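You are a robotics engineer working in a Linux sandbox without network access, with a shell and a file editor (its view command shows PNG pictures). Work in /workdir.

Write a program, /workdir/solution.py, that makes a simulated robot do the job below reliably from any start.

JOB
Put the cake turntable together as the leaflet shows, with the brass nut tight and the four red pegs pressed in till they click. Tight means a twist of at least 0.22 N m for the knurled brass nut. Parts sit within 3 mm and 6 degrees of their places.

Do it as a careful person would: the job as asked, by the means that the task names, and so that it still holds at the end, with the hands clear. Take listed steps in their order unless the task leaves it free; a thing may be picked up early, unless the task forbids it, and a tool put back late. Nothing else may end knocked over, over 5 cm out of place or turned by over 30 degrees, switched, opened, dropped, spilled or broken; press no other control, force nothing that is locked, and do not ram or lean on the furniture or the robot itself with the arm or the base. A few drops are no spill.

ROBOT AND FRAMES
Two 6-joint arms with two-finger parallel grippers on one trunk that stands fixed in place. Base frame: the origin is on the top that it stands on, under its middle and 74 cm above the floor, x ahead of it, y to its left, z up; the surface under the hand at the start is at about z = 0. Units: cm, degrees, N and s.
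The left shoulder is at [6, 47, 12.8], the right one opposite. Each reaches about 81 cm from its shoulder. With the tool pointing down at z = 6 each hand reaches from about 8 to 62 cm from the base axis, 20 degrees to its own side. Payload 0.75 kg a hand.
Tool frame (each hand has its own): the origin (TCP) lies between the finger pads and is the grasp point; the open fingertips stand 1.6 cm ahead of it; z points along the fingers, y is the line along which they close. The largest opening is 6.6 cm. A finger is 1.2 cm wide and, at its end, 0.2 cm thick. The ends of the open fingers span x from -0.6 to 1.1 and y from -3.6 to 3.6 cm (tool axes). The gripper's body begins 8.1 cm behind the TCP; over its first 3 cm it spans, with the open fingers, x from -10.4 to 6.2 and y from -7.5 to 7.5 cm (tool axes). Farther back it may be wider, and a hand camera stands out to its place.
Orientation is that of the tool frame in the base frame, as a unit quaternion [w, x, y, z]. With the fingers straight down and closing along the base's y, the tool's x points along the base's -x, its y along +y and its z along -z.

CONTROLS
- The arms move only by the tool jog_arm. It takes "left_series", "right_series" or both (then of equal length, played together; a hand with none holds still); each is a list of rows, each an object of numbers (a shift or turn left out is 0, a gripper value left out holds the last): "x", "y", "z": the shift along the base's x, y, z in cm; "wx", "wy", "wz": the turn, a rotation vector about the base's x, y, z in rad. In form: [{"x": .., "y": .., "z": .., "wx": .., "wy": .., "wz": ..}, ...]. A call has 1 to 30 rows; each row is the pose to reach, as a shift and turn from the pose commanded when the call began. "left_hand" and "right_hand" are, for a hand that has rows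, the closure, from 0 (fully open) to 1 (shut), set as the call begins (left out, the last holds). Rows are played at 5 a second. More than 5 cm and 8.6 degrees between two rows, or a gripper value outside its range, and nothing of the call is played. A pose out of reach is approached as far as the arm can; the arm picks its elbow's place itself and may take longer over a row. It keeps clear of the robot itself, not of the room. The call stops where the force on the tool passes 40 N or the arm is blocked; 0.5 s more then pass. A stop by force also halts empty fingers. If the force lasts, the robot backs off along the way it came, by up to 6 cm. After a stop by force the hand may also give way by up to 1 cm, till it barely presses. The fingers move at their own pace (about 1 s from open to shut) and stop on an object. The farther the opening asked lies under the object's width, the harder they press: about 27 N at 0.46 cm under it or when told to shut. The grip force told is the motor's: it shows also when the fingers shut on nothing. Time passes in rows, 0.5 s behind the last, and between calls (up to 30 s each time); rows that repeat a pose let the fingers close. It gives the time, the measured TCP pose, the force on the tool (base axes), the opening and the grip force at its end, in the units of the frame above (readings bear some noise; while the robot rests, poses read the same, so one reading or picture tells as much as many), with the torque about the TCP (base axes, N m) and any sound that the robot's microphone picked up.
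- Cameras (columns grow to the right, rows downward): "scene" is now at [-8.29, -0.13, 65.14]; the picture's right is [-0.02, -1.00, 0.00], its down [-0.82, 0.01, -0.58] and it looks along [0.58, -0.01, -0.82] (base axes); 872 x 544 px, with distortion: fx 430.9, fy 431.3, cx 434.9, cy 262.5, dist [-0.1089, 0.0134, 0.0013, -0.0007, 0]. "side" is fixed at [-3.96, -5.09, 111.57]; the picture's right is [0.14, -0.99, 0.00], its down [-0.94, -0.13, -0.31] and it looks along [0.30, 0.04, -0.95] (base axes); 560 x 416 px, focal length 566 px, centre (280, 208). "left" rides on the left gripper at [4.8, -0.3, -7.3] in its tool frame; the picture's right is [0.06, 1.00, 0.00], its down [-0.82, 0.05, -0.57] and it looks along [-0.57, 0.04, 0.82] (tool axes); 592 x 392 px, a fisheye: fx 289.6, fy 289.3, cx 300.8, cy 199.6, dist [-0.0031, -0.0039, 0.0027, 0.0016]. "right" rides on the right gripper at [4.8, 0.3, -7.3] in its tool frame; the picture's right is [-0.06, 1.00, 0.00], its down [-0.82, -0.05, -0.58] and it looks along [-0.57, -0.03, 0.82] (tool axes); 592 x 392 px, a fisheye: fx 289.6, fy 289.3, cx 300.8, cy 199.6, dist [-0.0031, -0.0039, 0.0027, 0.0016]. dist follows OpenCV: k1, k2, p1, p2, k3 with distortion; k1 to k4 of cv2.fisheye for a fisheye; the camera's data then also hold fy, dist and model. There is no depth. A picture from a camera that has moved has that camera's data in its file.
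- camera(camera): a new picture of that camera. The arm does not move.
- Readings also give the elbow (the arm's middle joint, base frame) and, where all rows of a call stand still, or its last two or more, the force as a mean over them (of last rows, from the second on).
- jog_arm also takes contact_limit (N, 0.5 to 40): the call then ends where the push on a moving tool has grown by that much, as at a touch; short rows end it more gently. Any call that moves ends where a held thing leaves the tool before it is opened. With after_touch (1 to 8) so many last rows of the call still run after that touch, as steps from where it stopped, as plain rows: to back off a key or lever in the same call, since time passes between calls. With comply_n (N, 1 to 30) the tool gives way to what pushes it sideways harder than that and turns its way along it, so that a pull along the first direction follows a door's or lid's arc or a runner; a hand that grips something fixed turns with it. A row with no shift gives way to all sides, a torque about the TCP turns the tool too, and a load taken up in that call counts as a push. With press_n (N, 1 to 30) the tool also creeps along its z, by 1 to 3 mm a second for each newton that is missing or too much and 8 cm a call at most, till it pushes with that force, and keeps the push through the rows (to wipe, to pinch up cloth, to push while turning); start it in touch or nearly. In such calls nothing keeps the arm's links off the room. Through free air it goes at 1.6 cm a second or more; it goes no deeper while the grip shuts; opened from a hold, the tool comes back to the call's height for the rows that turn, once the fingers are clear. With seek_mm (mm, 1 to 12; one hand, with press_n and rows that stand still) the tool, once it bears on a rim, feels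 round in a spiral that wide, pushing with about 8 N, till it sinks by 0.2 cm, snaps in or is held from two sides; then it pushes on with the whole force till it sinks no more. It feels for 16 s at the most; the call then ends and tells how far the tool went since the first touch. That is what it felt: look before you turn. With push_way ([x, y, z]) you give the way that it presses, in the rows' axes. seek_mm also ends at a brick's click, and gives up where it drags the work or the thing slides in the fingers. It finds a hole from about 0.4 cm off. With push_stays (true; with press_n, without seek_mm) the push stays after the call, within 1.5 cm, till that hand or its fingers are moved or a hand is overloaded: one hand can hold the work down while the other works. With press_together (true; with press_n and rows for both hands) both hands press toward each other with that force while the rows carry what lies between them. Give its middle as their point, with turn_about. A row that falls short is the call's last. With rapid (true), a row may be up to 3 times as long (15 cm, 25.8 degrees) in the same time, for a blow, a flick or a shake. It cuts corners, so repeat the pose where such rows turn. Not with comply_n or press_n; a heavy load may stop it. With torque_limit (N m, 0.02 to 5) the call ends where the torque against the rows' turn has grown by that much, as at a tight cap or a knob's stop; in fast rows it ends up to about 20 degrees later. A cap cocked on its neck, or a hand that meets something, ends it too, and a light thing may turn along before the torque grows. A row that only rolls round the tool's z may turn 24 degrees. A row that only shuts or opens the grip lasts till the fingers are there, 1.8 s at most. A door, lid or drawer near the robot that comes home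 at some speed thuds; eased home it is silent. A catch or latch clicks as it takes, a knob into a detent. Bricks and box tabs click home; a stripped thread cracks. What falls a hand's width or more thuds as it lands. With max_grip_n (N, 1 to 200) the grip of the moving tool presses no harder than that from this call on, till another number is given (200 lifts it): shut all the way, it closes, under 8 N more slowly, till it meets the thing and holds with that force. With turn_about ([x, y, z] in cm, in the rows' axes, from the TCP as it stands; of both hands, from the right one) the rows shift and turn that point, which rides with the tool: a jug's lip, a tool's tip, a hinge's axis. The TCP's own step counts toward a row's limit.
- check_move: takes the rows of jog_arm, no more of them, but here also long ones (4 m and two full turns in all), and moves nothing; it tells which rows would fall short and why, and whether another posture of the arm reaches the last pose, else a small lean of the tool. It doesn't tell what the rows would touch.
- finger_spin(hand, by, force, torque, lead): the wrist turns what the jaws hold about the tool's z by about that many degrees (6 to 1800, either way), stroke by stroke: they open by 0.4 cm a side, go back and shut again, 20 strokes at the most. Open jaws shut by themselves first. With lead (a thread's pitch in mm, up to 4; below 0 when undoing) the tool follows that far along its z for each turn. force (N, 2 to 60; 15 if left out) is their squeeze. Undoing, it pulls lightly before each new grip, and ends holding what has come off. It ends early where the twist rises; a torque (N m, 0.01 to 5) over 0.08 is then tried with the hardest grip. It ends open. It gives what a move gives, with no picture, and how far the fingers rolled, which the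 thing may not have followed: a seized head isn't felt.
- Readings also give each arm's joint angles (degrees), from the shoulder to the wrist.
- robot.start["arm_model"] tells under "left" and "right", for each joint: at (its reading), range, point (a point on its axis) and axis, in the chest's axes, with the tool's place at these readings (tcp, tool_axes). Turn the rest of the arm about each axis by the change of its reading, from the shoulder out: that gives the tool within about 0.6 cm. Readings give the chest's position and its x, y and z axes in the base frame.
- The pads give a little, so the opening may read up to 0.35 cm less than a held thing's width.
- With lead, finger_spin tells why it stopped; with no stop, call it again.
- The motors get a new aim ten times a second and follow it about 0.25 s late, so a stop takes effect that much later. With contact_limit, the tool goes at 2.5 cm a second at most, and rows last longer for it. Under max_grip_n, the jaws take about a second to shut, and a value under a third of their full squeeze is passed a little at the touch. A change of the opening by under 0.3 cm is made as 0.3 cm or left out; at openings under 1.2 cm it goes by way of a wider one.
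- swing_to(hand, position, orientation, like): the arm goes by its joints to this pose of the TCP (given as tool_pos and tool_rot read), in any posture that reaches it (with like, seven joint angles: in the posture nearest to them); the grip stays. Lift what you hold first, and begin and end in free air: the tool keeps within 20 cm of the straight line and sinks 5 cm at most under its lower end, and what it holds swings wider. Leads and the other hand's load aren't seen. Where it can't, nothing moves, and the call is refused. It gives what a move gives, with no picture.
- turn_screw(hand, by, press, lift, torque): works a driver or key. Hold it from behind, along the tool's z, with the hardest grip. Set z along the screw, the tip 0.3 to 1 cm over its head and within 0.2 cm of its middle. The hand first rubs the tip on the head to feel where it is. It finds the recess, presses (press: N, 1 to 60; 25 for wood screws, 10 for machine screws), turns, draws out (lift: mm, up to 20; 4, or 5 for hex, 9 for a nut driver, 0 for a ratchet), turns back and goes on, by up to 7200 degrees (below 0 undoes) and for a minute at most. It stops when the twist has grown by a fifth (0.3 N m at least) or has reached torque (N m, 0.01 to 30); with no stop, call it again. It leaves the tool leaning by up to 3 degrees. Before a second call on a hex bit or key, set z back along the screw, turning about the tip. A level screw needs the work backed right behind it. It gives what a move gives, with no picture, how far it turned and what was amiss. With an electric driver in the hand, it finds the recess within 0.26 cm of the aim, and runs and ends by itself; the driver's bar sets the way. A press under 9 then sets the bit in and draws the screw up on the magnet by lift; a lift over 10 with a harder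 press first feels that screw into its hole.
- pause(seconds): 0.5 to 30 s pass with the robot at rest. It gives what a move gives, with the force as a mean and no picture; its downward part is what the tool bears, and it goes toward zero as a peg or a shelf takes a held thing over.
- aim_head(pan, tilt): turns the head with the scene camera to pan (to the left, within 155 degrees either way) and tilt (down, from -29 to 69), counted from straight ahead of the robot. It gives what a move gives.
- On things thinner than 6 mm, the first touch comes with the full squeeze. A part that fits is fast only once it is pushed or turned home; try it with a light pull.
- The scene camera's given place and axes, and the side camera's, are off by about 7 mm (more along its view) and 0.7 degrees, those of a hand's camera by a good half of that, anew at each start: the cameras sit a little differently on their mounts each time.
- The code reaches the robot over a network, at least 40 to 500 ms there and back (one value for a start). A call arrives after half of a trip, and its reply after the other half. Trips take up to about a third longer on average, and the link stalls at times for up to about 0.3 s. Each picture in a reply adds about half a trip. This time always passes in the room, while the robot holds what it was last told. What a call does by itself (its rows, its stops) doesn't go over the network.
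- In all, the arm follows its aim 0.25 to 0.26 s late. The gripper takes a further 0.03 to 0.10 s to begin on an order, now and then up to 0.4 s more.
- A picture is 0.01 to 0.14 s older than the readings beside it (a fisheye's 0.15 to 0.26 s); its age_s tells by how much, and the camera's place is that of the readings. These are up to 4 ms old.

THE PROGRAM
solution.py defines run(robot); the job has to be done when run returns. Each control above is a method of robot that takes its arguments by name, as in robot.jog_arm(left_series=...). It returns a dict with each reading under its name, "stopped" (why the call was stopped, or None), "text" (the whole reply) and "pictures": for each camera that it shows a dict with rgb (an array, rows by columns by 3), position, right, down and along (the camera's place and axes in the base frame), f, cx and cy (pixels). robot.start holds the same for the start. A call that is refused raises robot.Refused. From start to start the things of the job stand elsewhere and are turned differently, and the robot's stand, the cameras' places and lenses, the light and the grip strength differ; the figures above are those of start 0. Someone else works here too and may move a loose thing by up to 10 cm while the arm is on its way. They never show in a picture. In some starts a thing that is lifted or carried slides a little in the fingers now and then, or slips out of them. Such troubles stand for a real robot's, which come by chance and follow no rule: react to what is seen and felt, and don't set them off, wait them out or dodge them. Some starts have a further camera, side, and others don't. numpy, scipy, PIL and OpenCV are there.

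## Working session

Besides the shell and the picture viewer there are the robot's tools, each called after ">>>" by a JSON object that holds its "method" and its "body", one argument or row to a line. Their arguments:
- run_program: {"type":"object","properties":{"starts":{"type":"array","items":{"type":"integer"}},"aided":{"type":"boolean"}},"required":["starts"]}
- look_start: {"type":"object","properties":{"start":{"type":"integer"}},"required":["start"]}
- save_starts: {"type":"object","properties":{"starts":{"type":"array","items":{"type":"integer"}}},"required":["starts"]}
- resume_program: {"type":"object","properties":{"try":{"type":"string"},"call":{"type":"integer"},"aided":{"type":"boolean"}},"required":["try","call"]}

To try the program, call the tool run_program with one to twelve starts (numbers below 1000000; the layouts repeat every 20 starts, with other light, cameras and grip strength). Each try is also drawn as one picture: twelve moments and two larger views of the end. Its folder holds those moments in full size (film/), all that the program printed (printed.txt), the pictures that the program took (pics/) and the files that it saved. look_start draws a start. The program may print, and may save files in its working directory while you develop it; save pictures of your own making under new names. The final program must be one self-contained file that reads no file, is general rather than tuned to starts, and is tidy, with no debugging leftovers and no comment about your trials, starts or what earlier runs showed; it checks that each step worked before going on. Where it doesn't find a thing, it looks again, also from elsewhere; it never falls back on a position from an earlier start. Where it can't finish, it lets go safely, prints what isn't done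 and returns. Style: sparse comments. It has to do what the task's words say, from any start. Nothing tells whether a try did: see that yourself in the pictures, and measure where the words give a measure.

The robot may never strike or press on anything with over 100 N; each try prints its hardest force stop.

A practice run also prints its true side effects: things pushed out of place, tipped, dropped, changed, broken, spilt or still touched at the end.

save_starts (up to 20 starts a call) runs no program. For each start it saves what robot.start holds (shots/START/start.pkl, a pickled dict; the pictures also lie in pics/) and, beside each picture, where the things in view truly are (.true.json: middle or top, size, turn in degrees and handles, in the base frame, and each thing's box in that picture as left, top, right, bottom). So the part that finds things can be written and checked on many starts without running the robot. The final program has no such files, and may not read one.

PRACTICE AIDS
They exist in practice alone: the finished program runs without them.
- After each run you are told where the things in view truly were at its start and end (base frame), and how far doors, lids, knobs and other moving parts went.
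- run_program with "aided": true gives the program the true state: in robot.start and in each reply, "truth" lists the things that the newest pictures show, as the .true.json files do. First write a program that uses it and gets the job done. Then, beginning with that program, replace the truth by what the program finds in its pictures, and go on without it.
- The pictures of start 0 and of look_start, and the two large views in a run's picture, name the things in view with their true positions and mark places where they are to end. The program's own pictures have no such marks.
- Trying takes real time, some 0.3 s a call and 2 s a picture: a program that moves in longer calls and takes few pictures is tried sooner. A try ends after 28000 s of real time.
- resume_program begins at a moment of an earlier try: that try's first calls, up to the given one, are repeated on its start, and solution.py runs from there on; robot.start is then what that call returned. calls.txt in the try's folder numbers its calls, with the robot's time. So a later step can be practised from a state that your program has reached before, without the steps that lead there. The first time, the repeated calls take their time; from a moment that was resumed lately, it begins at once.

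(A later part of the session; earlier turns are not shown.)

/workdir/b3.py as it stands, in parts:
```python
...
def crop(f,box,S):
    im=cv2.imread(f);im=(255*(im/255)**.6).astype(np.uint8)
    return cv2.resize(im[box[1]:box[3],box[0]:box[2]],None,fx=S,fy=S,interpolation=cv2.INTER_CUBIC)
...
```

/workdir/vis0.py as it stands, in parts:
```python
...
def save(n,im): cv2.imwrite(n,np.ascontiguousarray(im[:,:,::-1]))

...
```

>>> {"method": "run_program", "body": {
  "starts": [7240,7241,7242,7243,7245,7248,7251,7252,7253,7254,7256,7259],
  "aided": false
}}

```text
start 7240: the program ran to its end; ended at 870 s after 642 calls; force stops 0; side effects: none; picture: runs/053_start7240/film.png
truly, at the start (base frame, cm): turntable base middle [39.5, -2.4, 5.7], turned -84.0 degrees; roller middle [24.0, -4.0, 3.5], turned 0.0 degrees; roller middle [24.1, -8.7, 3.5], turned 0.0 degrees; roller middle [24.1, -13.4, 3.5], turned 0.0 degrees; roller middle [24.1, -18.1, 3.5], turned 0.0 degrees; roller middle [24.2, -22.8, 3.5], turned 0.0 degrees; roller middle [24.2, -27.5, 3.5], turned 0.0 degrees; roller middle [24.3, -32.2, 3.5], turned 0.0 degrees; roller middle [24.3, -36.9, 3.5], turned 0.0 degrees; roller cover middle [41.6, -26.8, 2.1], turned -80.0 degrees; steel spindle middle [23.1, 17.8, 3.7], turned -90.0 degrees; turntable platter middle [40.1, 33.2, 2.7], turned -90.0 degrees; knurled brass nut middle [24.3, 8.6, 2.0], turned -90.0 degrees; stop peg middle [22.9, 36.2, 3.4], turned -90.0 degrees; stop peg middle [22.9, 31.6, 3.4], turned -90.0 degrees; stop peg middle [23.0, 27.0, 3.4], turned -90.0 degrees
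truly, at the end (base frame, cm): turntable base middle [36.0, 2.7, 5.7], turned -89.0 degrees; roller middle [41.0, 7.9, 7.1], turned 46.0 degrees; roller middle [35.9, 10.0, 7.1], turned 91.0 degrees; roller middle [43.3, 2.8, 7.1], turned 1.0 degrees; roller middle [30.7, 7.9, 7.1], turned -44.0 degrees; roller middle [30.8, -2.5, 7.1], turned 45.0 degrees; roller middle [41.2, -2.4, 7.1], turned -45.0 degrees; roller middle [36.0, -4.7, 7.1], turned -89.0 degrees; roller middle [28.6, 2.6, 7.1], turned 0.0 degrees; roller cover middle [35.9, 2.7, 8.1], turned -46.0 degrees; steel spindle middle [36.0, 2.7, 9.3], turned -103.0 degrees; turntable platter middle [36.0, 2.8, 9.9], turned -87.0 degrees; knurled brass nut middle [36.0, 2.7, 9.4], turned -107.0 degrees; stop peg middle [40.4, 7.7, 11.6], turned -92.0 degrees; stop peg middle [31.1, 7.3, 11.6], turned -98.0 degrees; stop peg middle [31.6, -2.1, 11.6], turned -102.0 degrees
The nut is tight: 0.48 N m at the wrist.
Trying again: the peg did not go in
The turntable is assembled.

start 7241: the program ran to its end; ended at 952 s after 627 calls; force stops 0; side effects: none; picture: runs/053_start7241/film.png
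truly, at the start (base frame, cm): turntable base middle [40.3, 2.6, 5.7], turned -90.0 degrees; roller middle [23.1, -4.4, 3.5], turned 0.0 degrees; roller middle [23.1, -9.1, 3.5], turned 0.0 degrees; roller middle [23.1, -13.8, 3.5], turned 0.0 degrees; roller middle [23.1, -18.5, 3.5], turned 0.0 degrees; roller middle [23.0, -23.2, 3.5], turned 0.0 degrees; roller middle [23.0, -27.9, 3.5], turned 0.0 degrees; roller middle [23.0, -32.6, 3.5], turned 0.0 degrees; roller middle [23.0, -37.3, 3.5], turned 0.0 degrees; roller cover middle [40.4, -27.4, 2.1], turned -80.0 degrees; steel spindle middle [22.4, 17.4, 3.7], turned -90.0 degrees; turntable platter middle [39.6, 32.6, 2.7], turned -90.0 degrees; knurled brass nut middle [23.5, 8.1, 2.0], turned -90.0 degrees; stop peg middle [22.4, 35.8, 3.4], turned -90.0 degrees; stop peg middle [22.4, 31.2, 3.4], turned -90.0 degrees; stop peg middle [22.4, 26.6, 3.4], turned -90.0 degrees
truly, at the end (base frame, cm): turntable base middle [39.0, 5.0, 5.7], turned -82.0 degrees; roller middle [43.3, 10.8, 7.1], turned 53.0 degrees; roller middle [38.0, 12.3, 7.1], turned 98.0 degrees; roller middle [46.2, 6.0, 7.1], turned 8.0 degrees; roller middle [34.5, -0.8, 7.1], turned 53.0 degrees; roller middle [33.2, 9.4, 7.1], turned -37.0 degrees; roller middle [44.8, 0.7, 7.1], turned -37.0 degrees; roller middle [40.0, -2.3, 7.1], turned -82.0 degrees; roller middle [31.7, 4.0, 7.1], turned 8.0 degrees; roller cover middle [39.0, 5.1, 8.1], turned -37.0 degrees; steel spindle middle [39.0, 5.0, 9.3], turned -88.0 degrees; turntable platter middle [38.9, 5.0, 9.9], turned -83.0 degrees; knurled brass nut middle [39.0, 5.0, 9.4], turned -115.0 degrees; stop peg middle [42.9, 10.2, 11.6], turned -92.0 degrees; stop peg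 middle [33.6, 9.0, 11.6], turned -102.0 degrees; stop peg middle [34.8, -0.2, 11.6], turned -106.0 degrees
The nut is tight: 0.44 N m at the wrist.
The turntable is assembled.

start 7242: the program ran to its end; ended at 1101 s after 626 calls; force stops 0; side effects: none; picture: runs/053_start7242/film.png
truly, at the start (base frame, cm): turntable base middle [40.5, 2.7, 5.7], turned -89.0 degrees; roller middle [23.4, -4.6, 3.5], turned 1.0 degrees; roller middle [23.4, -9.3, 3.5], turned 1.0 degrees; roller middle [23.5, -14.0, 3.5], turned 1.0 degrees; roller middle [23.6, -18.7, 3.5], turned 1.0 degrees; roller middle [23.6, -23.4, 3.5], turned 1.0 degrees; roller middle [23.7, -28.1, 3.5], turned 1.0 degrees; roller middle [23.7, -32.8, 3.5], turned 1.0 degrees; roller middle [23.8, -37.5, 3.5], turned 1.0 degrees; roller cover middle [41.1, -27.3, 2.1], turned -79.0 degrees; steel spindle middle [22.3, 17.3, 3.7], turned -89.0 degrees; turntable platter middle [39.3, 32.7, 2.7], turned -89.0 degrees; knurled brass nut middle [23.6, 8.0, 2.0], turned -89.0 degrees; stop peg middle [22.1, 35.6, 3.4], turned -89.0 degrees; stop peg middle [22.1, 31.0, 3.4], turned -89.0 degrees; stop peg middle [22.2, 26.4, 3.4], turned -89.0 degrees
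truly, at the end (base frame, cm): turntable base middle [38.9, 5.1, 5.7], turned -83.0 degrees; roller middle [43.4, 10.8, 7.1], turned 52.0 degrees; roller middle [38.1, 12.3, 7.1], turned 96.0 degrees; roller middle [46.2, 5.9, 7.1], turned 6.0 degrees; roller middle [33.3, 9.6, 7.1], turned -38.0 degrees; roller middle [34.4, -0.7, 7.1], turned 52.0 degrees; roller middle [44.7, 0.5, 7.1], turned -38.0 degrees; roller middle [39.8, -2.3, 7.1], turned -83.0 degrees; roller middle [31.6, 4.2, 7.1], turned 7.0 degrees; roller cover middle [39.0, 5.1, 8.1], turned -40.0 degrees; steel spindle middle [38.9, 5.1, 9.3], turned -88.0 degrees; turntable platter middle [38.9, 5.1, 9.9], turned -84.0 degrees; knurled brass nut middle [38.9, 5.1, 9.4], turned -115.0 degrees; stop peg middle [43.0, 10.3, 11.6], turned -97.0 degrees; stop peg middle [33.7, 9.3, 11.6], turned -98.0 degrees; stop peg middle [34.7, 0.0, 11.6], turned -97.0 degrees
The nut is tight: 0.45 N m at the wrist.
Trying again: the spindle did not go in
Trying again: the spindle did not go in
The turntable is assembled.

start 7243: the program ran to its end; ended at 836 s after 591 calls; force stops 0; side effects: none; picture: runs/053_start7243/film.png
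truly, at the start (base frame, cm): turntable base middle [37.2, 3.0, 5.7], turned -90.0 degrees; roller middle [20.0, -4.0, 3.5], turned 0.0 degrees; roller middle [20.0, -8.7, 3.5], turned 0.0 degrees; roller middle [20.0, -13.4, 3.5], turned 0.0 degrees; roller middle [20.0, -18.1, 3.5], turned 0.0 degrees; roller middle [20.0, -22.8, 3.5], turned 0.0 degrees; roller middle [20.0, -27.5, 3.5], turned 0.0 degrees; roller middle [20.0, -32.2, 3.5], turned 0.0 degrees; roller middle [20.0, -36.9, 3.5], turned 0.0 degrees; roller cover middle [37.4, -27.0, 2.1], turned -80.0 degrees; steel spindle middle [19.2, 17.8, 3.7], turned -90.0 degrees; turntable platter middle [36.4, 33.0, 2.7], turned -90.0 degrees; knurled brass nut middle [20.4, 8.5, 2.0], turned -90.0 degrees; stop peg middle [19.2, 36.2, 3.4], turned -90.0 degrees; stop peg middle [19.2, 31.6, 3.4], turned -90.0 degrees; stop peg middle [19.2, 27.0, 3.4], turned -90.0 degrees
truly, at the end (base frame, cm): turntable base middle [36.9, 3.0, 5.7], turned -92.0 degrees; roller middle [42.2, 8.0, 7.1], turned 43.0 degrees; roller middle [37.2, 10.3, 7.1], turned 88.0 degrees; roller middle [44.2, 2.8, 7.1], turned -2.0 degrees; roller middle [31.9, 8.4, 7.1], turned -46.0 degrees; roller middle [31.6, -2.0, 7.1], turned 44.0 degrees; roller middle [42.0, -2.3, 7.1], turned -46.0 degrees; roller middle [36.7, -4.3, 7.1], turned -92.0 degrees; roller middle [29.5, 3.3, 7.1], turned -2.0 degrees; roller cover middle [36.9, 3.0, 8.1], turned -46.0 degrees; steel spindle middle [36.9, 3.1, 9.3], turned -87.0 degrees; turntable platter middle [36.9, 3.0, 9.9], turned -92.0 degrees; knurled brass nut middle [36.9, 3.0, 9.4], turned -84.0 degrees; stop peg middle [41.7, 7.5, 11.7], turned -83.0 degrees; stop peg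 middle [32.4, 7.9, 11.6], turned -92.0 degrees; stop peg middle [32.0, -1.4, 11.6], turned -99.0 degrees
The nut is tight: 0.46 N m at the wrist.
The turntable is assembled.

start 7245: the program ran to its end; ended at 893 s after 605 calls; force stops 0; side effects: none; picture: runs/053_start7245/film.png
truly, at the start (base frame, cm): turntable base middle [42.2, 3.0, 5.7], turned -90.0 degrees; roller middle [25.0, -4.0, 3.5], turned 0.0 degrees; roller middle [25.0, -8.7, 3.5], turned 0.0 degrees; roller middle [25.0, -13.4, 3.5], turned 0.0 degrees; roller middle [25.0, -18.1, 3.5], turned 0.0 degrees; roller middle [25.0, -22.8, 3.5], turned 0.0 degrees; roller middle [25.0, -27.5, 3.5], turned 0.0 degrees; roller middle [25.0, -32.2, 3.5], turned 0.0 degrees; roller middle [25.0, -36.9, 3.5], turned 0.0 degrees; roller cover middle [42.4, -27.0, 2.1], turned -80.0 degrees; steel spindle middle [24.2, 17.8, 3.7], turned -90.0 degrees; turntable platter middle [41.4, 33.0, 2.7], turned -90.0 degrees; knurled brass nut middle [25.4, 8.5, 2.0], turned -90.0 degrees; stop peg middle [24.2, 36.2, 3.4], turned -90.0 degrees; stop peg middle [24.2, 31.6, 3.4], turned -90.0 degrees; stop peg middle [24.2, 27.0, 3.4], turned -90.0 degrees
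truly, at the end (base frame, cm): turntable base middle [40.4, 5.7, 5.7], turned -80.0 degrees; roller middle [44.6, 11.7, 7.1], turned 55.0 degrees; roller middle [39.2, 12.9, 7.1], turned 100.0 degrees; roller middle [47.6, 6.9, 7.1], turned 10.0 degrees; roller middle [36.1, -0.3, 7.1], turned 55.0 degrees; roller middle [34.3, 9.9, 7.1], turned -35.0 degrees; roller middle [46.4, 1.5, 7.1], turned -35.0 degrees; roller middle [41.6, -1.6, 7.1], turned -80.0 degrees; roller middle [33.1, 4.4, 7.1], turned 10.0 degrees; roller cover middle [40.4, 5.6, 8.1], turned -36.0 degrees; steel spindle middle [40.4, 5.7, 9.3], turned -94.0 degrees; turntable platter middle [40.3, 5.8, 9.9], turned -83.0 degrees; knurled brass nut middle [40.4, 5.7, 9.4], turned -117.0 degrees; stop peg middle [44.4, 11.0, 11.6], turned -88.0 degrees; stop peg middle [35.1, 9.9, 11.6], turned -96.0 degrees; stop peg middle [36.2, 0.6, 11.6], turned -98.0 degrees
The nut is tight: 0.49 N m at the wrist.
Trying again: the peg did not go in
The turntable is assembled.

start 7248: the program ran to its end; ended at 730 s after 546 calls; force stops 0; side effects: none; picture: runs/053_start7248/film.png
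truly, at the start (base frame, cm): turntable base middle [38.8, 7.2, 5.7], turned -86.0 degrees; roller middle [22.7, -5.0, 3.5], turned -1.0 degrees; roller middle [22.6, -9.7, 3.5], turned -1.0 degrees; roller middle [22.5, -14.4, 3.5], turned -1.0 degrees; roller middle [22.4, -19.1, 3.5], turned -1.0 degrees; roller middle [22.3, -23.8, 3.5], turned -1.0 degrees; roller middle [22.1, -28.5, 3.5], turned -1.0 degrees; roller middle [22.0, -33.2, 3.5], turned -1.0 degrees; roller middle [21.9, -37.9, 3.5], turned -1.0 degrees; roller cover middle [39.6, -28.4, 2.1], turned -81.0 degrees; steel spindle middle [22.4, 16.8, 3.7], turned -91.0 degrees; turntable platter middle [40.0, 31.6, 2.7], turned -91.0 degrees; knurled brass nut middle [23.4, 7.5, 2.0], turned -91.0 degrees; stop peg middle [22.9, 35.2, 3.4], turned -91.0 degrees; stop peg middle [22.8, 30.6, 3.4], turned -91.0 degrees; stop peg middle [22.7, 26.0, 3.4], turned -91.0 degrees
truly, at the end (base frame, cm): turntable base middle [38.8, 7.3, 5.7], turned -86.0 degrees; roller middle [43.5, 12.7, 7.1], turned 49.0 degrees; roller middle [38.3, 14.5, 7.1], turned 94.0 degrees; roller middle [46.1, 7.8, 7.1], turned 3.0 degrees; roller middle [33.3, 12.2, 7.1], turned -41.0 degrees; roller middle [33.9, 1.7, 7.1], turned 49.0 degrees; roller middle [44.2, 2.4, 7.1], turned -41.0 degrees; roller middle [39.2, -0.1, 7.1], turned -86.0 degrees; roller middle [31.4, 6.9, 7.1], turned 4.0 degrees; roller cover middle [38.8, 7.3, 8.1], turned -42.0 degrees; steel spindle middle [38.7, 7.3, 9.3], turned -91.0 degrees; turntable platter middle [38.7, 7.4, 9.9], turned -84.0 degrees; knurled brass nut middle [38.8, 7.3, 9.4], turned -131.0 degrees; stop peg middle [42.8, 12.6, 11.7], turned -83.0 degrees; stop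 peg middle [33.5, 11.5, 11.7], turned -91.0 degrees; stop peg middle [34.5, 2.3, 11.6], turned -98.0 degrees
The nut is tight: 0.50 N m at the wrist.
The turntable is assembled.

start 7251: the program ran to its end; ended at 876 s after 585 calls; force stops 0; side effects: none; picture: runs/053_start7251/film.png
truly, at the start (base frame, cm): turntable base middle [42.4, 0.3, 5.7], turned -90.0 degrees; roller middle [25.0, -4.0, 3.5], turned 0.0 degrees; roller middle [25.0, -8.7, 3.5], turned 0.0 degrees; roller middle [25.0, -13.4, 3.5], turned 0.0 degrees; roller middle [25.0, -18.1, 3.5], turned 0.0 degrees; roller middle [25.0, -22.8, 3.5], turned 0.0 degrees; roller middle [25.0, -27.5, 3.5], turned 0.0 degrees; roller middle [25.0, -32.2, 3.5], turned 0.0 degrees; roller middle [25.0, -36.9, 3.5], turned 0.0 degrees; roller cover middle [42.4, -27.0, 2.1], turned -80.0 degrees; steel spindle middle [24.2, 17.8, 3.7], turned -90.0 degrees; turntable platter middle [41.4, 33.0, 2.7], turned -90.0 degrees; knurled brass nut middle [25.4, 8.5, 2.0], turned -90.0 degrees; stop peg middle [24.2, 36.2, 3.4], turned -90.0 degrees; stop peg middle [24.2, 31.6, 3.4], turned -90.0 degrees; stop peg middle [24.2, 27.0, 3.4], turned -90.0 degrees
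truly, at the end (base frame, cm): turntable base middle [39.0, 4.8, 5.7], turned -84.0 degrees; roller middle [43.6, 10.4, 7.1], turned 51.0 degrees; roller middle [38.3, 12.1, 7.1], turned 96.0 degrees; roller middle [46.2, 5.5, 7.1], turned 6.0 degrees; roller middle [33.3, 9.3, 7.1], turned -39.0 degrees; roller middle [34.3, -1.0, 7.1], turned 50.0 degrees; roller middle [44.7, 0.1, 7.1], turned -39.0 degrees; roller middle [39.7, -2.6, 7.1], turned -84.0 degrees; roller middle [31.7, 4.0, 7.1], turned 6.0 degrees; roller cover middle [39.0, 4.8, 8.1], turned -39.0 degrees; steel spindle middle [39.0, 4.8, 9.3], turned -104.0 degrees; turntable platter middle [38.9, 4.8, 9.9], turned -81.0 degrees; knurled brass nut middle [39.0, 4.8, 9.4], turned -135.0 degrees; stop peg middle [42.8, 10.1, 11.6], turned -84.0 degrees; stop peg middle [33.5, 8.7, 11.6], turned -97.0 degrees; stop peg middle [34.9, -0.5, 11.6], turned -104.0 degrees
The nut is tight: 0.47 N m at the wrist.
The turntable is assembled.

start 7252: the program ran to its end; ended at 866 s after 554 calls; force stops 0; side effects: none; picture: runs/053_start7252/film.png
truly, at the start (base frame, cm): turntable base middle [40.7, 2.4, 5.7], turned -91.0 degrees; roller middle [23.3, -4.3, 3.5], turned -1.0 degrees; roller middle [23.2, -9.0, 3.5], turned -1.0 degrees; roller middle [23.1, -13.7, 3.5], turned -1.0 degrees; roller middle [23.0, -18.3, 3.5], turned -1.0 degrees; roller middle [22.9, -23.0, 3.5], turned -1.0 degrees; roller middle [22.8, -27.7, 3.5], turned -1.0 degrees; roller middle [22.7, -32.4, 3.5], turned -1.0 degrees; roller middle [22.6, -37.1, 3.5], turned -1.0 degrees; roller cover middle [40.2, -27.6, 2.1], turned -81.0 degrees; steel spindle middle [23.0, 17.6,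 3.7], turned -91.0 degrees; turntable platter middle [40.6, 32.4, 2.7], turned -91.0 degrees; knurled brass nut middle [24.0, 8.3, 2.0], turned -91.0 degrees; stop peg middle [23.4, 36.0, 3.4], turned -91.0 degrees; stop peg middle [23.3, 31.4, 3.4], turned -91.0 degrees; stop peg middle [23.2, 26.8, 3.4], turned -91.0 degrees
truly, at the end (base frame, cm): turntable base middle [39.4, 4.9, 5.7], turned -83.0 degrees; roller middle [43.9, 10.6, 7.1], turned 52.0 degrees; roller middle [38.5, 12.2, 7.1], turned 97.0 degrees; roller middle [46.7, 5.7, 7.1], turned 7.0 degrees; roller middle [33.7, 9.4, 7.1], turned -38.0 degrees; roller middle [34.9, -0.9, 7.1], turned 52.0 degrees; roller middle [45.2, 0.3, 7.1], turned -38.0 degrees; roller middle [40.3, -2.5, 7.1], turned -83.0 degrees; roller middle [32.1, 4.0, 7.1], turned 7.0 degrees; roller cover middle [39.4, 4.9, 8.1], turned -38.0 degrees; steel spindle middle [39.4, 4.9, 9.3], turned -95.0 degrees; turntable platter middle [39.5, 5.0, 9.9], turned -84.0 degrees; knurled brass nut middle [39.4, 4.9, 9.4], turned -118.0 degrees; stop peg middle [43.6, 10.1, 11.6], turned -90.0 degrees; stop peg middle [34.3, 9.2, 11.7], turned -99.0 degrees; stop peg middle [35.2, -0.1, 11.6], turned -102.0 degrees
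The nut is tight: 0.44 N m at the wrist.
The turntable is assembled.

start 7253: the program ran to its end; ended at 842 s after 642 calls; force stops 0; side effects: none; picture: runs/053_start7253/film.png
truly, at the start (base frame, cm): turntable base middle [40.5, 2.7, 5.7], turned -90.0 degrees; roller middle [23.3, -4.4, 3.5], turned 0.0 degrees; roller middle [23.3, -9.1, 3.5], turned 0.0 degrees; roller middle [23.3, -13.8, 3.5], turned 0.0 degrees; roller middle [23.3, -18.5, 3.5], turned 0.0 degrees; roller middle [23.3, -23.2, 3.5], turned 0.0 degrees; roller middle [23.3, -27.9, 3.5], turned 0.0 degrees; roller middle [23.4, -32.6, 3.5], turned 0.0 degrees; roller middle [23.4, -37.3, 3.5], turned 0.0 degrees; roller cover middle [40.7, -27.3, 2.1], turned -80.0 degrees; steel spindle middle [22.4, 17.5, 3.7], turned -90.0 degrees; turntable platter middle [39.6, 32.7, 2.7], turned -90.0 degrees; knurled brass nut middle [23.6, 8.2, 2.0], turned -90.0 degrees; stop peg middle [22.4, 35.9, 3.4], turned -90.0 degrees; stop peg middle [22.4, 31.3, 3.4], turned -90.0 degrees; stop peg middle [22.4, 26.7, 3.4], turned -90.0 degrees
truly, at the end (base frame, cm): turntable base middle [39.2, 4.9, 5.7], turned -84.0 degrees; roller middle [43.8, 10.5, 7.1], turned 51.0 degrees; roller middle [38.5, 12.2, 7.1], turned 96.0 degrees; roller middle [46.4, 5.7, 7.1], turned 6.0 degrees; roller middle [34.6, -0.8, 7.1], turned 51.0 degrees; roller middle [33.5, 9.5, 7.1], turned -39.0 degrees; roller middle [45.0, 0.3, 7.1], turned -39.0 degrees; roller middle [40.0, -2.4, 7.1], turned -84.0 degrees; roller middle [32.0, 4.2, 7.1], turned 6.0 degrees; roller cover middle [39.3, 4.9, 8.1], turned -39.0 degrees; steel spindle middle [39.2, 4.9, 9.3], turned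 -96.0 degrees; turntable platter middle [39.2, 5.0, 9.9], turned -81.0 degrees; knurled brass nut middle [39.2, 4.9, 9.4], turned -141.0 degrees; stop peg middle [43.0, 10.3, 11.6], turned -81.0 degrees; stop peg middle [33.8, 8.9, 11.6], turned -93.0 degrees; stop peg middle [35.3, -0.3, 11.6], turned -98.0 degrees
The nut is tight: 0.44 N m at the wrist.
Trying again: the spindle did not go in
Trying again: the peg did not go in
The turntable is assembled.

start 7254: the program ran to its end; ended at 853 s after 600 calls; force stops 0; side effects: none; picture: runs/053_start7254/film.png
truly, at the start (base frame, cm): turntable base middle [41.8, 2.7, 5.7], turned -91.0 degrees; roller middle [24.5, -4.2, 3.5], turned -1.0 degrees; roller middle [24.5, -8.9, 3.5], turned -1.0 degrees; roller middle [24.4, -13.6, 3.5], turned -1.0 degrees; roller middle [24.4, -18.3, 3.5], turned -1.0 degrees; roller middle [24.3, -23.0, 3.5], turned -1.0 degrees; roller middle [24.3, -27.7, 3.5], turned -1.0 degrees; roller middle [24.2, -32.4, 3.5], turned -1.0 degrees; roller middle [24.2, -37.1, 3.5], turned -1.0 degrees; roller cover middle [41.7, -27.3, 2.1], turned -81.0 degrees; steel spindle middle [24.0, 17.7, 3.7], turned -91.0 degrees; turntable platter middle [41.3, 32.7, 2.7], turned -91.0 degrees; knurled brass nut middle [25.1, 8.3, 2.0], turned -91.0 degrees; stop peg middle [24.2, 36.1, 3.4], turned -91.0 degrees; stop peg middle [24.1, 31.5, 3.4], turned -91.0 degrees; stop peg middle [24.1, 26.9, 3.4], turned -91.0 degrees
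truly, at the end (base frame, cm): turntable base middle [39.7, 5.7, 5.7], turned -83.0 degrees; roller middle [44.2, 11.5, 7.1], turned 52.0 degrees; roller middle [38.8, 13.0, 7.1], turned 97.0 degrees; roller middle [46.8, 6.6, 7.1], turned 7.0 degrees; roller middle [33.9, 10.1, 7.1], turned -38.0 degrees; roller middle [35.2, -0.1, 7.1], turned 53.0 degrees; roller middle [45.5, 1.2, 7.1], turned -38.0 degrees; roller middle [40.6, -1.6, 7.1], turned -82.0 degrees; roller middle [32.5, 4.8, 7.1], turned 7.0 degrees; roller cover middle [39.7, 5.7, 8.1], turned -36.0 degrees; steel spindle middle [39.6, 5.7, 9.3], turned -100.0 degrees; turntable platter middle [39.6, 5.8, 9.9], turned -84.0 degrees; knurled brass nut middle [39.7, 5.7, 9.4], turned -117.0 degrees; stop peg middle [43.7, 10.9, 11.6], turned -87.0 degrees; stop peg middle [34.4, 9.9, 11.6], turned -99.0 degrees; stop peg middle [35.4, 0.6, 11.6], turned -104.0 degrees
The nut is tight: 0.45 N m at the wrist.
The turntable is assembled.

start 7256: the program ran to its end; ended at 946 s after 666 calls; force stops 0; side effects: none; picture: runs/053_start7256/film.png
truly, at the start (base frame, cm): turntable base middle [37.2, 3.0, 5.7], turned -90.0 degrees; roller middle [20.0, -4.0, 3.5], turned 0.0 degrees; roller middle [20.0, -8.7, 3.5], turned 0.0 degrees; roller middle [20.0, -13.4, 3.5], turned 0.0 degrees; roller middle [20.0, -18.1, 3.5], turned 0.0 degrees; roller middle [20.0, -22.8, 3.5], turned 0.0 degrees; roller middle [20.0, -27.5, 3.5], turned 0.0 degrees; roller middle [20.0, -32.2, 3.5], turned 0.0 degrees; roller middle [20.0, -36.9, 3.5], turned 0.0 degrees; roller cover middle [37.4, -27.0, 2.1], turned -80.0 degrees; steel spindle middle [19.2, 17.8, 3.7], turned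 -90.0 degrees; turntable platter middle [36.4, 33.0, 2.7], turned -90.0 degrees; knurled brass nut middle [20.4, 8.5, 2.0], turned -90.0 degrees; stop peg middle [19.2, 36.2, 3.4], turned -90.0 degrees; stop peg middle [19.2, 31.6, 3.4], turned -90.0 degrees; stop peg middle [19.2, 27.0, 3.4], turned -90.0 degrees
truly, at the end (base frame, cm): turntable base middle [37.1, 3.1, 5.7], turned -90.0 degrees; roller middle [42.2, 8.2, 7.1], turned 45.0 degrees; roller middle [37.2, 10.4, 7.1], turned 90.0 degrees; roller middle [44.4, 3.0, 7.1], turned 0.0 degrees; roller middle [32.0, 8.2, 7.1], turned -45.0 degrees; roller middle [32.0, -2.0, 7.1], turned 45.0 degrees; roller middle [42.3, -2.2, 7.1], turned -45.0 degrees; roller middle [37.1, -4.3, 7.1], turned -90.0 degrees; roller middle [29.8, 3.2, 7.1], turned 0.0 degrees; roller cover middle [37.1, 3.2, 8.1], turned -46.0 degrees; steel spindle middle [37.1, 3.1, 9.3], turned -85.0 degrees; turntable platter middle [37.0, 3.2, 9.9], turned -91.0 degrees; knurled brass nut middle [37.1, 3.1, 9.4], turned -84.0 degrees; stop peg middle [41.8, 7.8, 11.6], turned -86.0 degrees; stop peg middle [32.4, 7.9, 11.7], turned -99.0 degrees; stop peg middle [32.3, -1.4, 11.6], turned -97.0 degrees
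Trying again: the cover did not go in
The nut is tight: 0.39 N m at the wrist.
The turntable is assembled.

start 7259: the program ran to its end; ended at 768 s after 578 calls; force stops 0; side effects: none; picture: runs/053_start7259/film.png
truly, at the start (base frame, cm): turntable base middle [37.2, 3.0, 5.7], turned -90.0 degrees; roller middle [20.0, -4.0, 3.5], turned 0.0 degrees; roller middle [20.0, -8.7, 3.5], turned 0.0 degrees; roller middle [20.0, -13.4, 3.5], turned 0.0 degrees; roller middle [20.0, -18.1, 3.5], turned 0.0 degrees; roller middle [20.0, -22.8, 3.5], turned 0.0 degrees; roller middle [20.0, -27.5, 3.5], turned 0.0 degrees; roller middle [20.0, -32.2, 3.5], turned 0.0 degrees; roller middle [20.0, -36.9, 3.5], turned 0.0 degrees; roller cover middle [37.4, -27.0, 2.1], turned -80.0 degrees; steel spindle middle [19.2, 17.8, 3.7], turned -90.0 degrees; turntable platter middle [36.4, 33.0, 2.7], turned -90.0 degrees; knurled brass nut middle [20.4, 8.5, 2.0], turned -90.0 degrees; stop peg middle [19.2, 36.2, 3.4], turned -90.0 degrees; stop peg middle [19.2, 31.6, 3.4], turned -90.0 degrees; stop peg middle [19.2, 27.0, 3.4], turned -90.0 degrees
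truly, at the end (base frame, cm): turntable base middle [36.8, 3.3, 5.7], turned -92.0 degrees; roller middle [42.1, 8.2, 7.1], turned 43.0 degrees; roller middle [37.0, 10.5, 7.1], turned 88.0 degrees; roller middle [44.0, 3.0, 7.1], turned -2.0 degrees; roller middle [31.8, 8.5, 7.1], turned -46.0 degrees; roller middle [31.4, -1.8, 7.1], turned 43.0 degrees; roller middle [41.8, -2.1, 7.1], turned -47.0 degrees; roller middle [36.5, -4.1, 7.1], turned -92.0 degrees; roller middle [29.4, 3.5, 7.1], turned -2.0 degrees; roller cover middle [36.7, 3.2, 8.1], turned -48.0 degrees; steel spindle middle [36.8, 3.3, 9.3], turned -94.0 degrees; turntable platter middle [36.8, 3.4, 9.9], turned -96.0 degrees; knurled brass nut middle [36.8, 3.3, 9.4], turned -86.0 degrees; stop peg middle [41.9, 7.6, 11.6], turned -88.0 degrees; stop peg middle [32.6, 8.5, 11.7], turned -98.0 degrees; stop peg middle [31.7, -0.8, 11.6], turned -99.0 degrees
The nut is tight: 0.46 N m at the wrist.
Trying again: the peg did not go in
The turntable is assembled.
```

```bash
cd /workdir; ls -d runs/053* | head -20; ls runs/053*/ | head -40; cmp solution.py final_v3.py && echo same; wc -l solution.py
```

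```text
runs/053_start7240
runs/053_start7241
runs/053_start7242
runs/053_start7243
runs/053_start7245
runs/053_start7248
runs/053_start7251
runs/053_start7252
runs/053_start7253
runs/053_start7254
runs/053_start7256
runs/053_start7259
runs/053_start7240/:
calls.txt
film
film.png
pics
printed.txt
solution.py

runs/053_start7241/:
calls.txt
film
film.png
pics
printed.txt
solution.py

runs/053_start7242/:
calls.txt
film
film.png
pics
printed.txt
solution.py

runs/053_start7243/:
calls.txt
film
film.png
pics
printed.txt
solution.py

runs/053_start7245/:
calls.txt
film
film.png
pics
printed.txt
solution.py

same
1922 solution.py
```

```bash
cd /workdir; ls runs/053_start7240/film; python3 - <<'E'
from PIL import Image
import glob
for d in sorted(glob.glob('runs/053_*'))[:1]:
    for f in sorted(glob.glob(d+'/film/*')):
        try: print(f, Image.open(f).size)
        except Exception as e: print(f,e)
E
for d in runs/053_*; do cmp $d/solution.py solution.py || echo differs $d; done; cat runs/053_start7240/printed.txt
```

```text
00_0s.png
01_31s.png
02_63s.png
03_101s.png
04_143s.png
05_203s.png
06_289s.png
07_409s.png
08_566s.png
09_665s.png
10_778s.png
11_870s.png
runs/053_start7240/film/00_0s.png (640, 400)
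runs/053_start7240/film/01_31s.png (640, 400)
runs/053_start7240/film/02_63s.png (640, 400)
runs/053_start7240/film/03_101s.png (640, 400)
runs/053_start7240/film/04_143s.png (640, 400)
runs/053_start7240/film/05_203s.png (640, 400)
runs/053_start7240/film/06_289s.png (640, 400)
runs/053_start7240/film/07_409s.png (640, 400)
runs/053_start7240/film/08_566s.png (640, 400)
runs/053_start7240/film/09_665s.png (640, 400)
runs/053_start7240/film/10_778s.png (640, 400)
runs/053_start7240/film/11_870s.png (640, 400)
The nut is tight: 0.48 N m at the wrist.
Trying again: the peg did not go in
The turntable is assembled.
```

```bash
cd /workdir; python3 - <<'E'
from PIL import Image, ImageDraw
import glob
ds=sorted(glob.glob('runs/053_*'))
W,H=440,380
m=Image.new('RGB',(W*4,H*3))
for i,d in enumerate(ds):
    f=sorted(glob.glob(d+'/film/*'))[-1]
    im=Image.open(f).convert('RGB'); w,h=im.size
    c=im.crop((int(.33*w),int(.2*h),int(.63*w),int(.62*h))).resize((W,H),Image.LANCZOS)
    ImageDraw.Draw(c).text((5,5),d[-4:],fill=(255,255,0))
    m.paste(c,((i%4)*W,(i//4)*H))
m.save('end053.png')
E
```

```text
(no output)
```

View /workdir/end053.png

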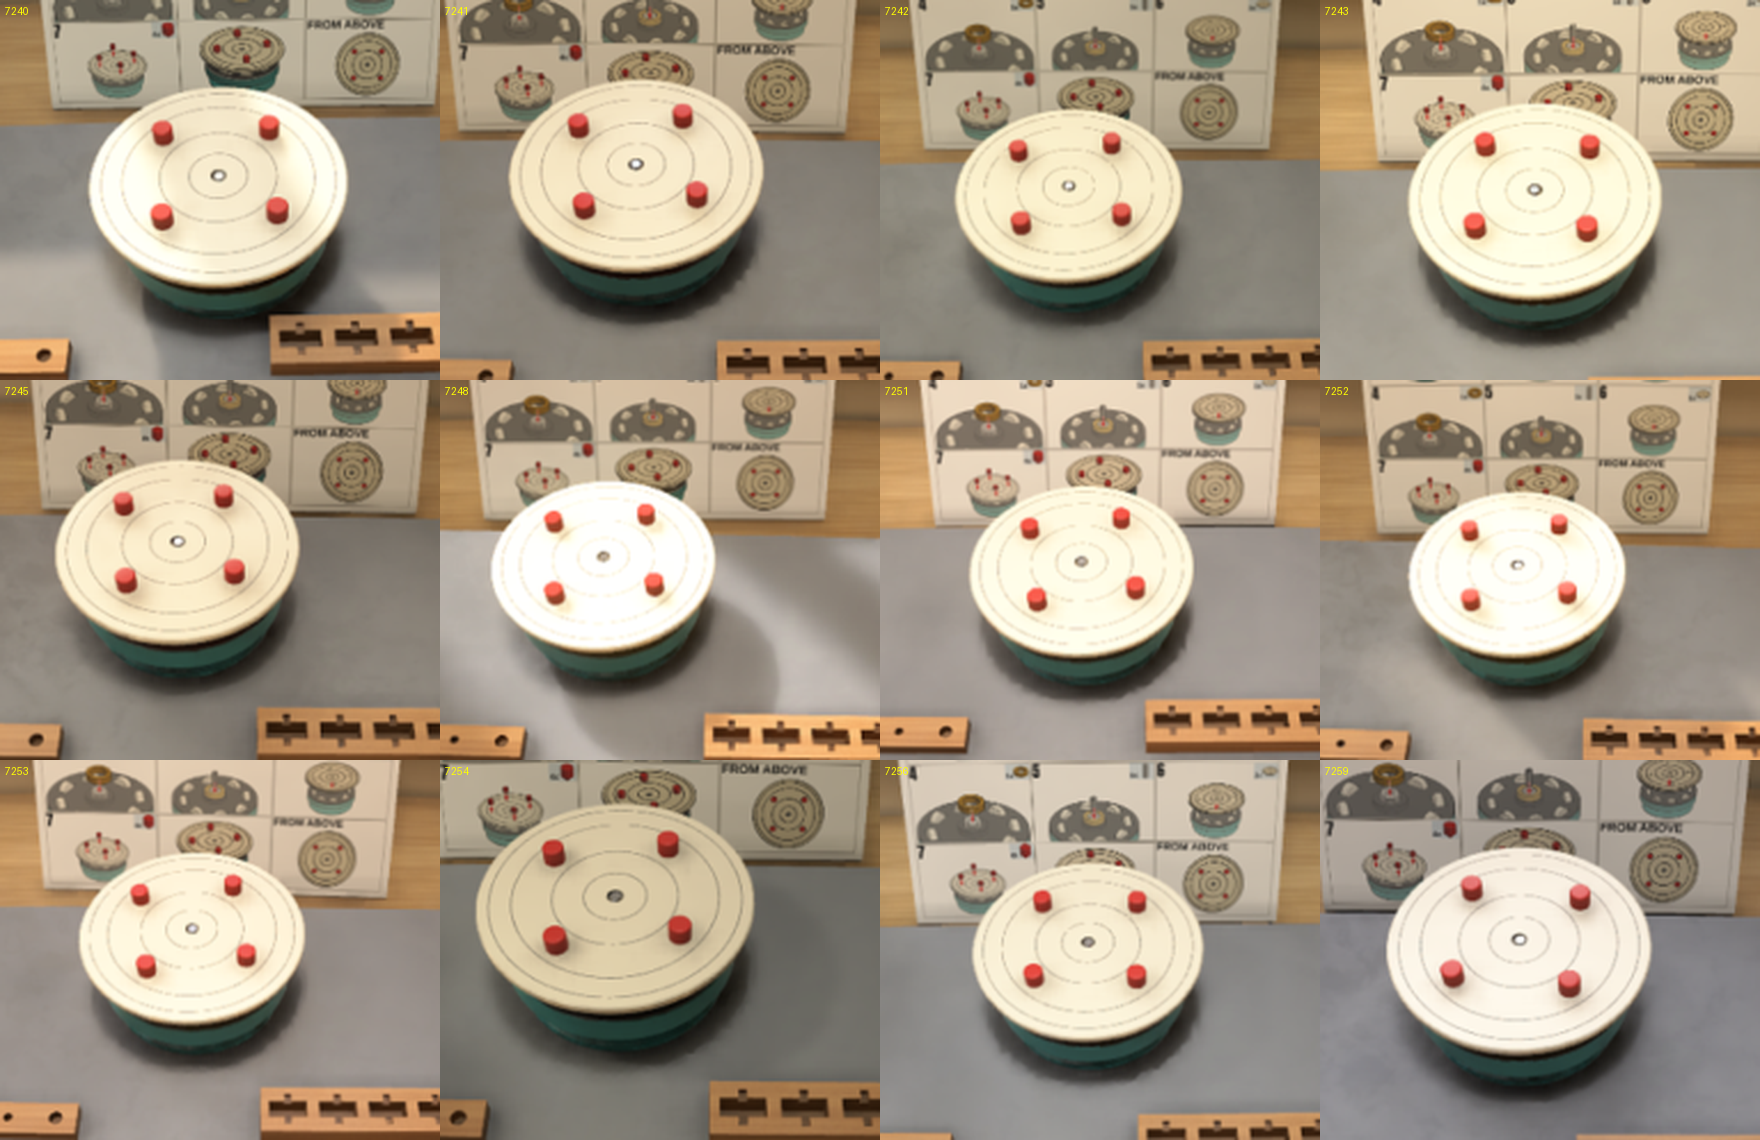

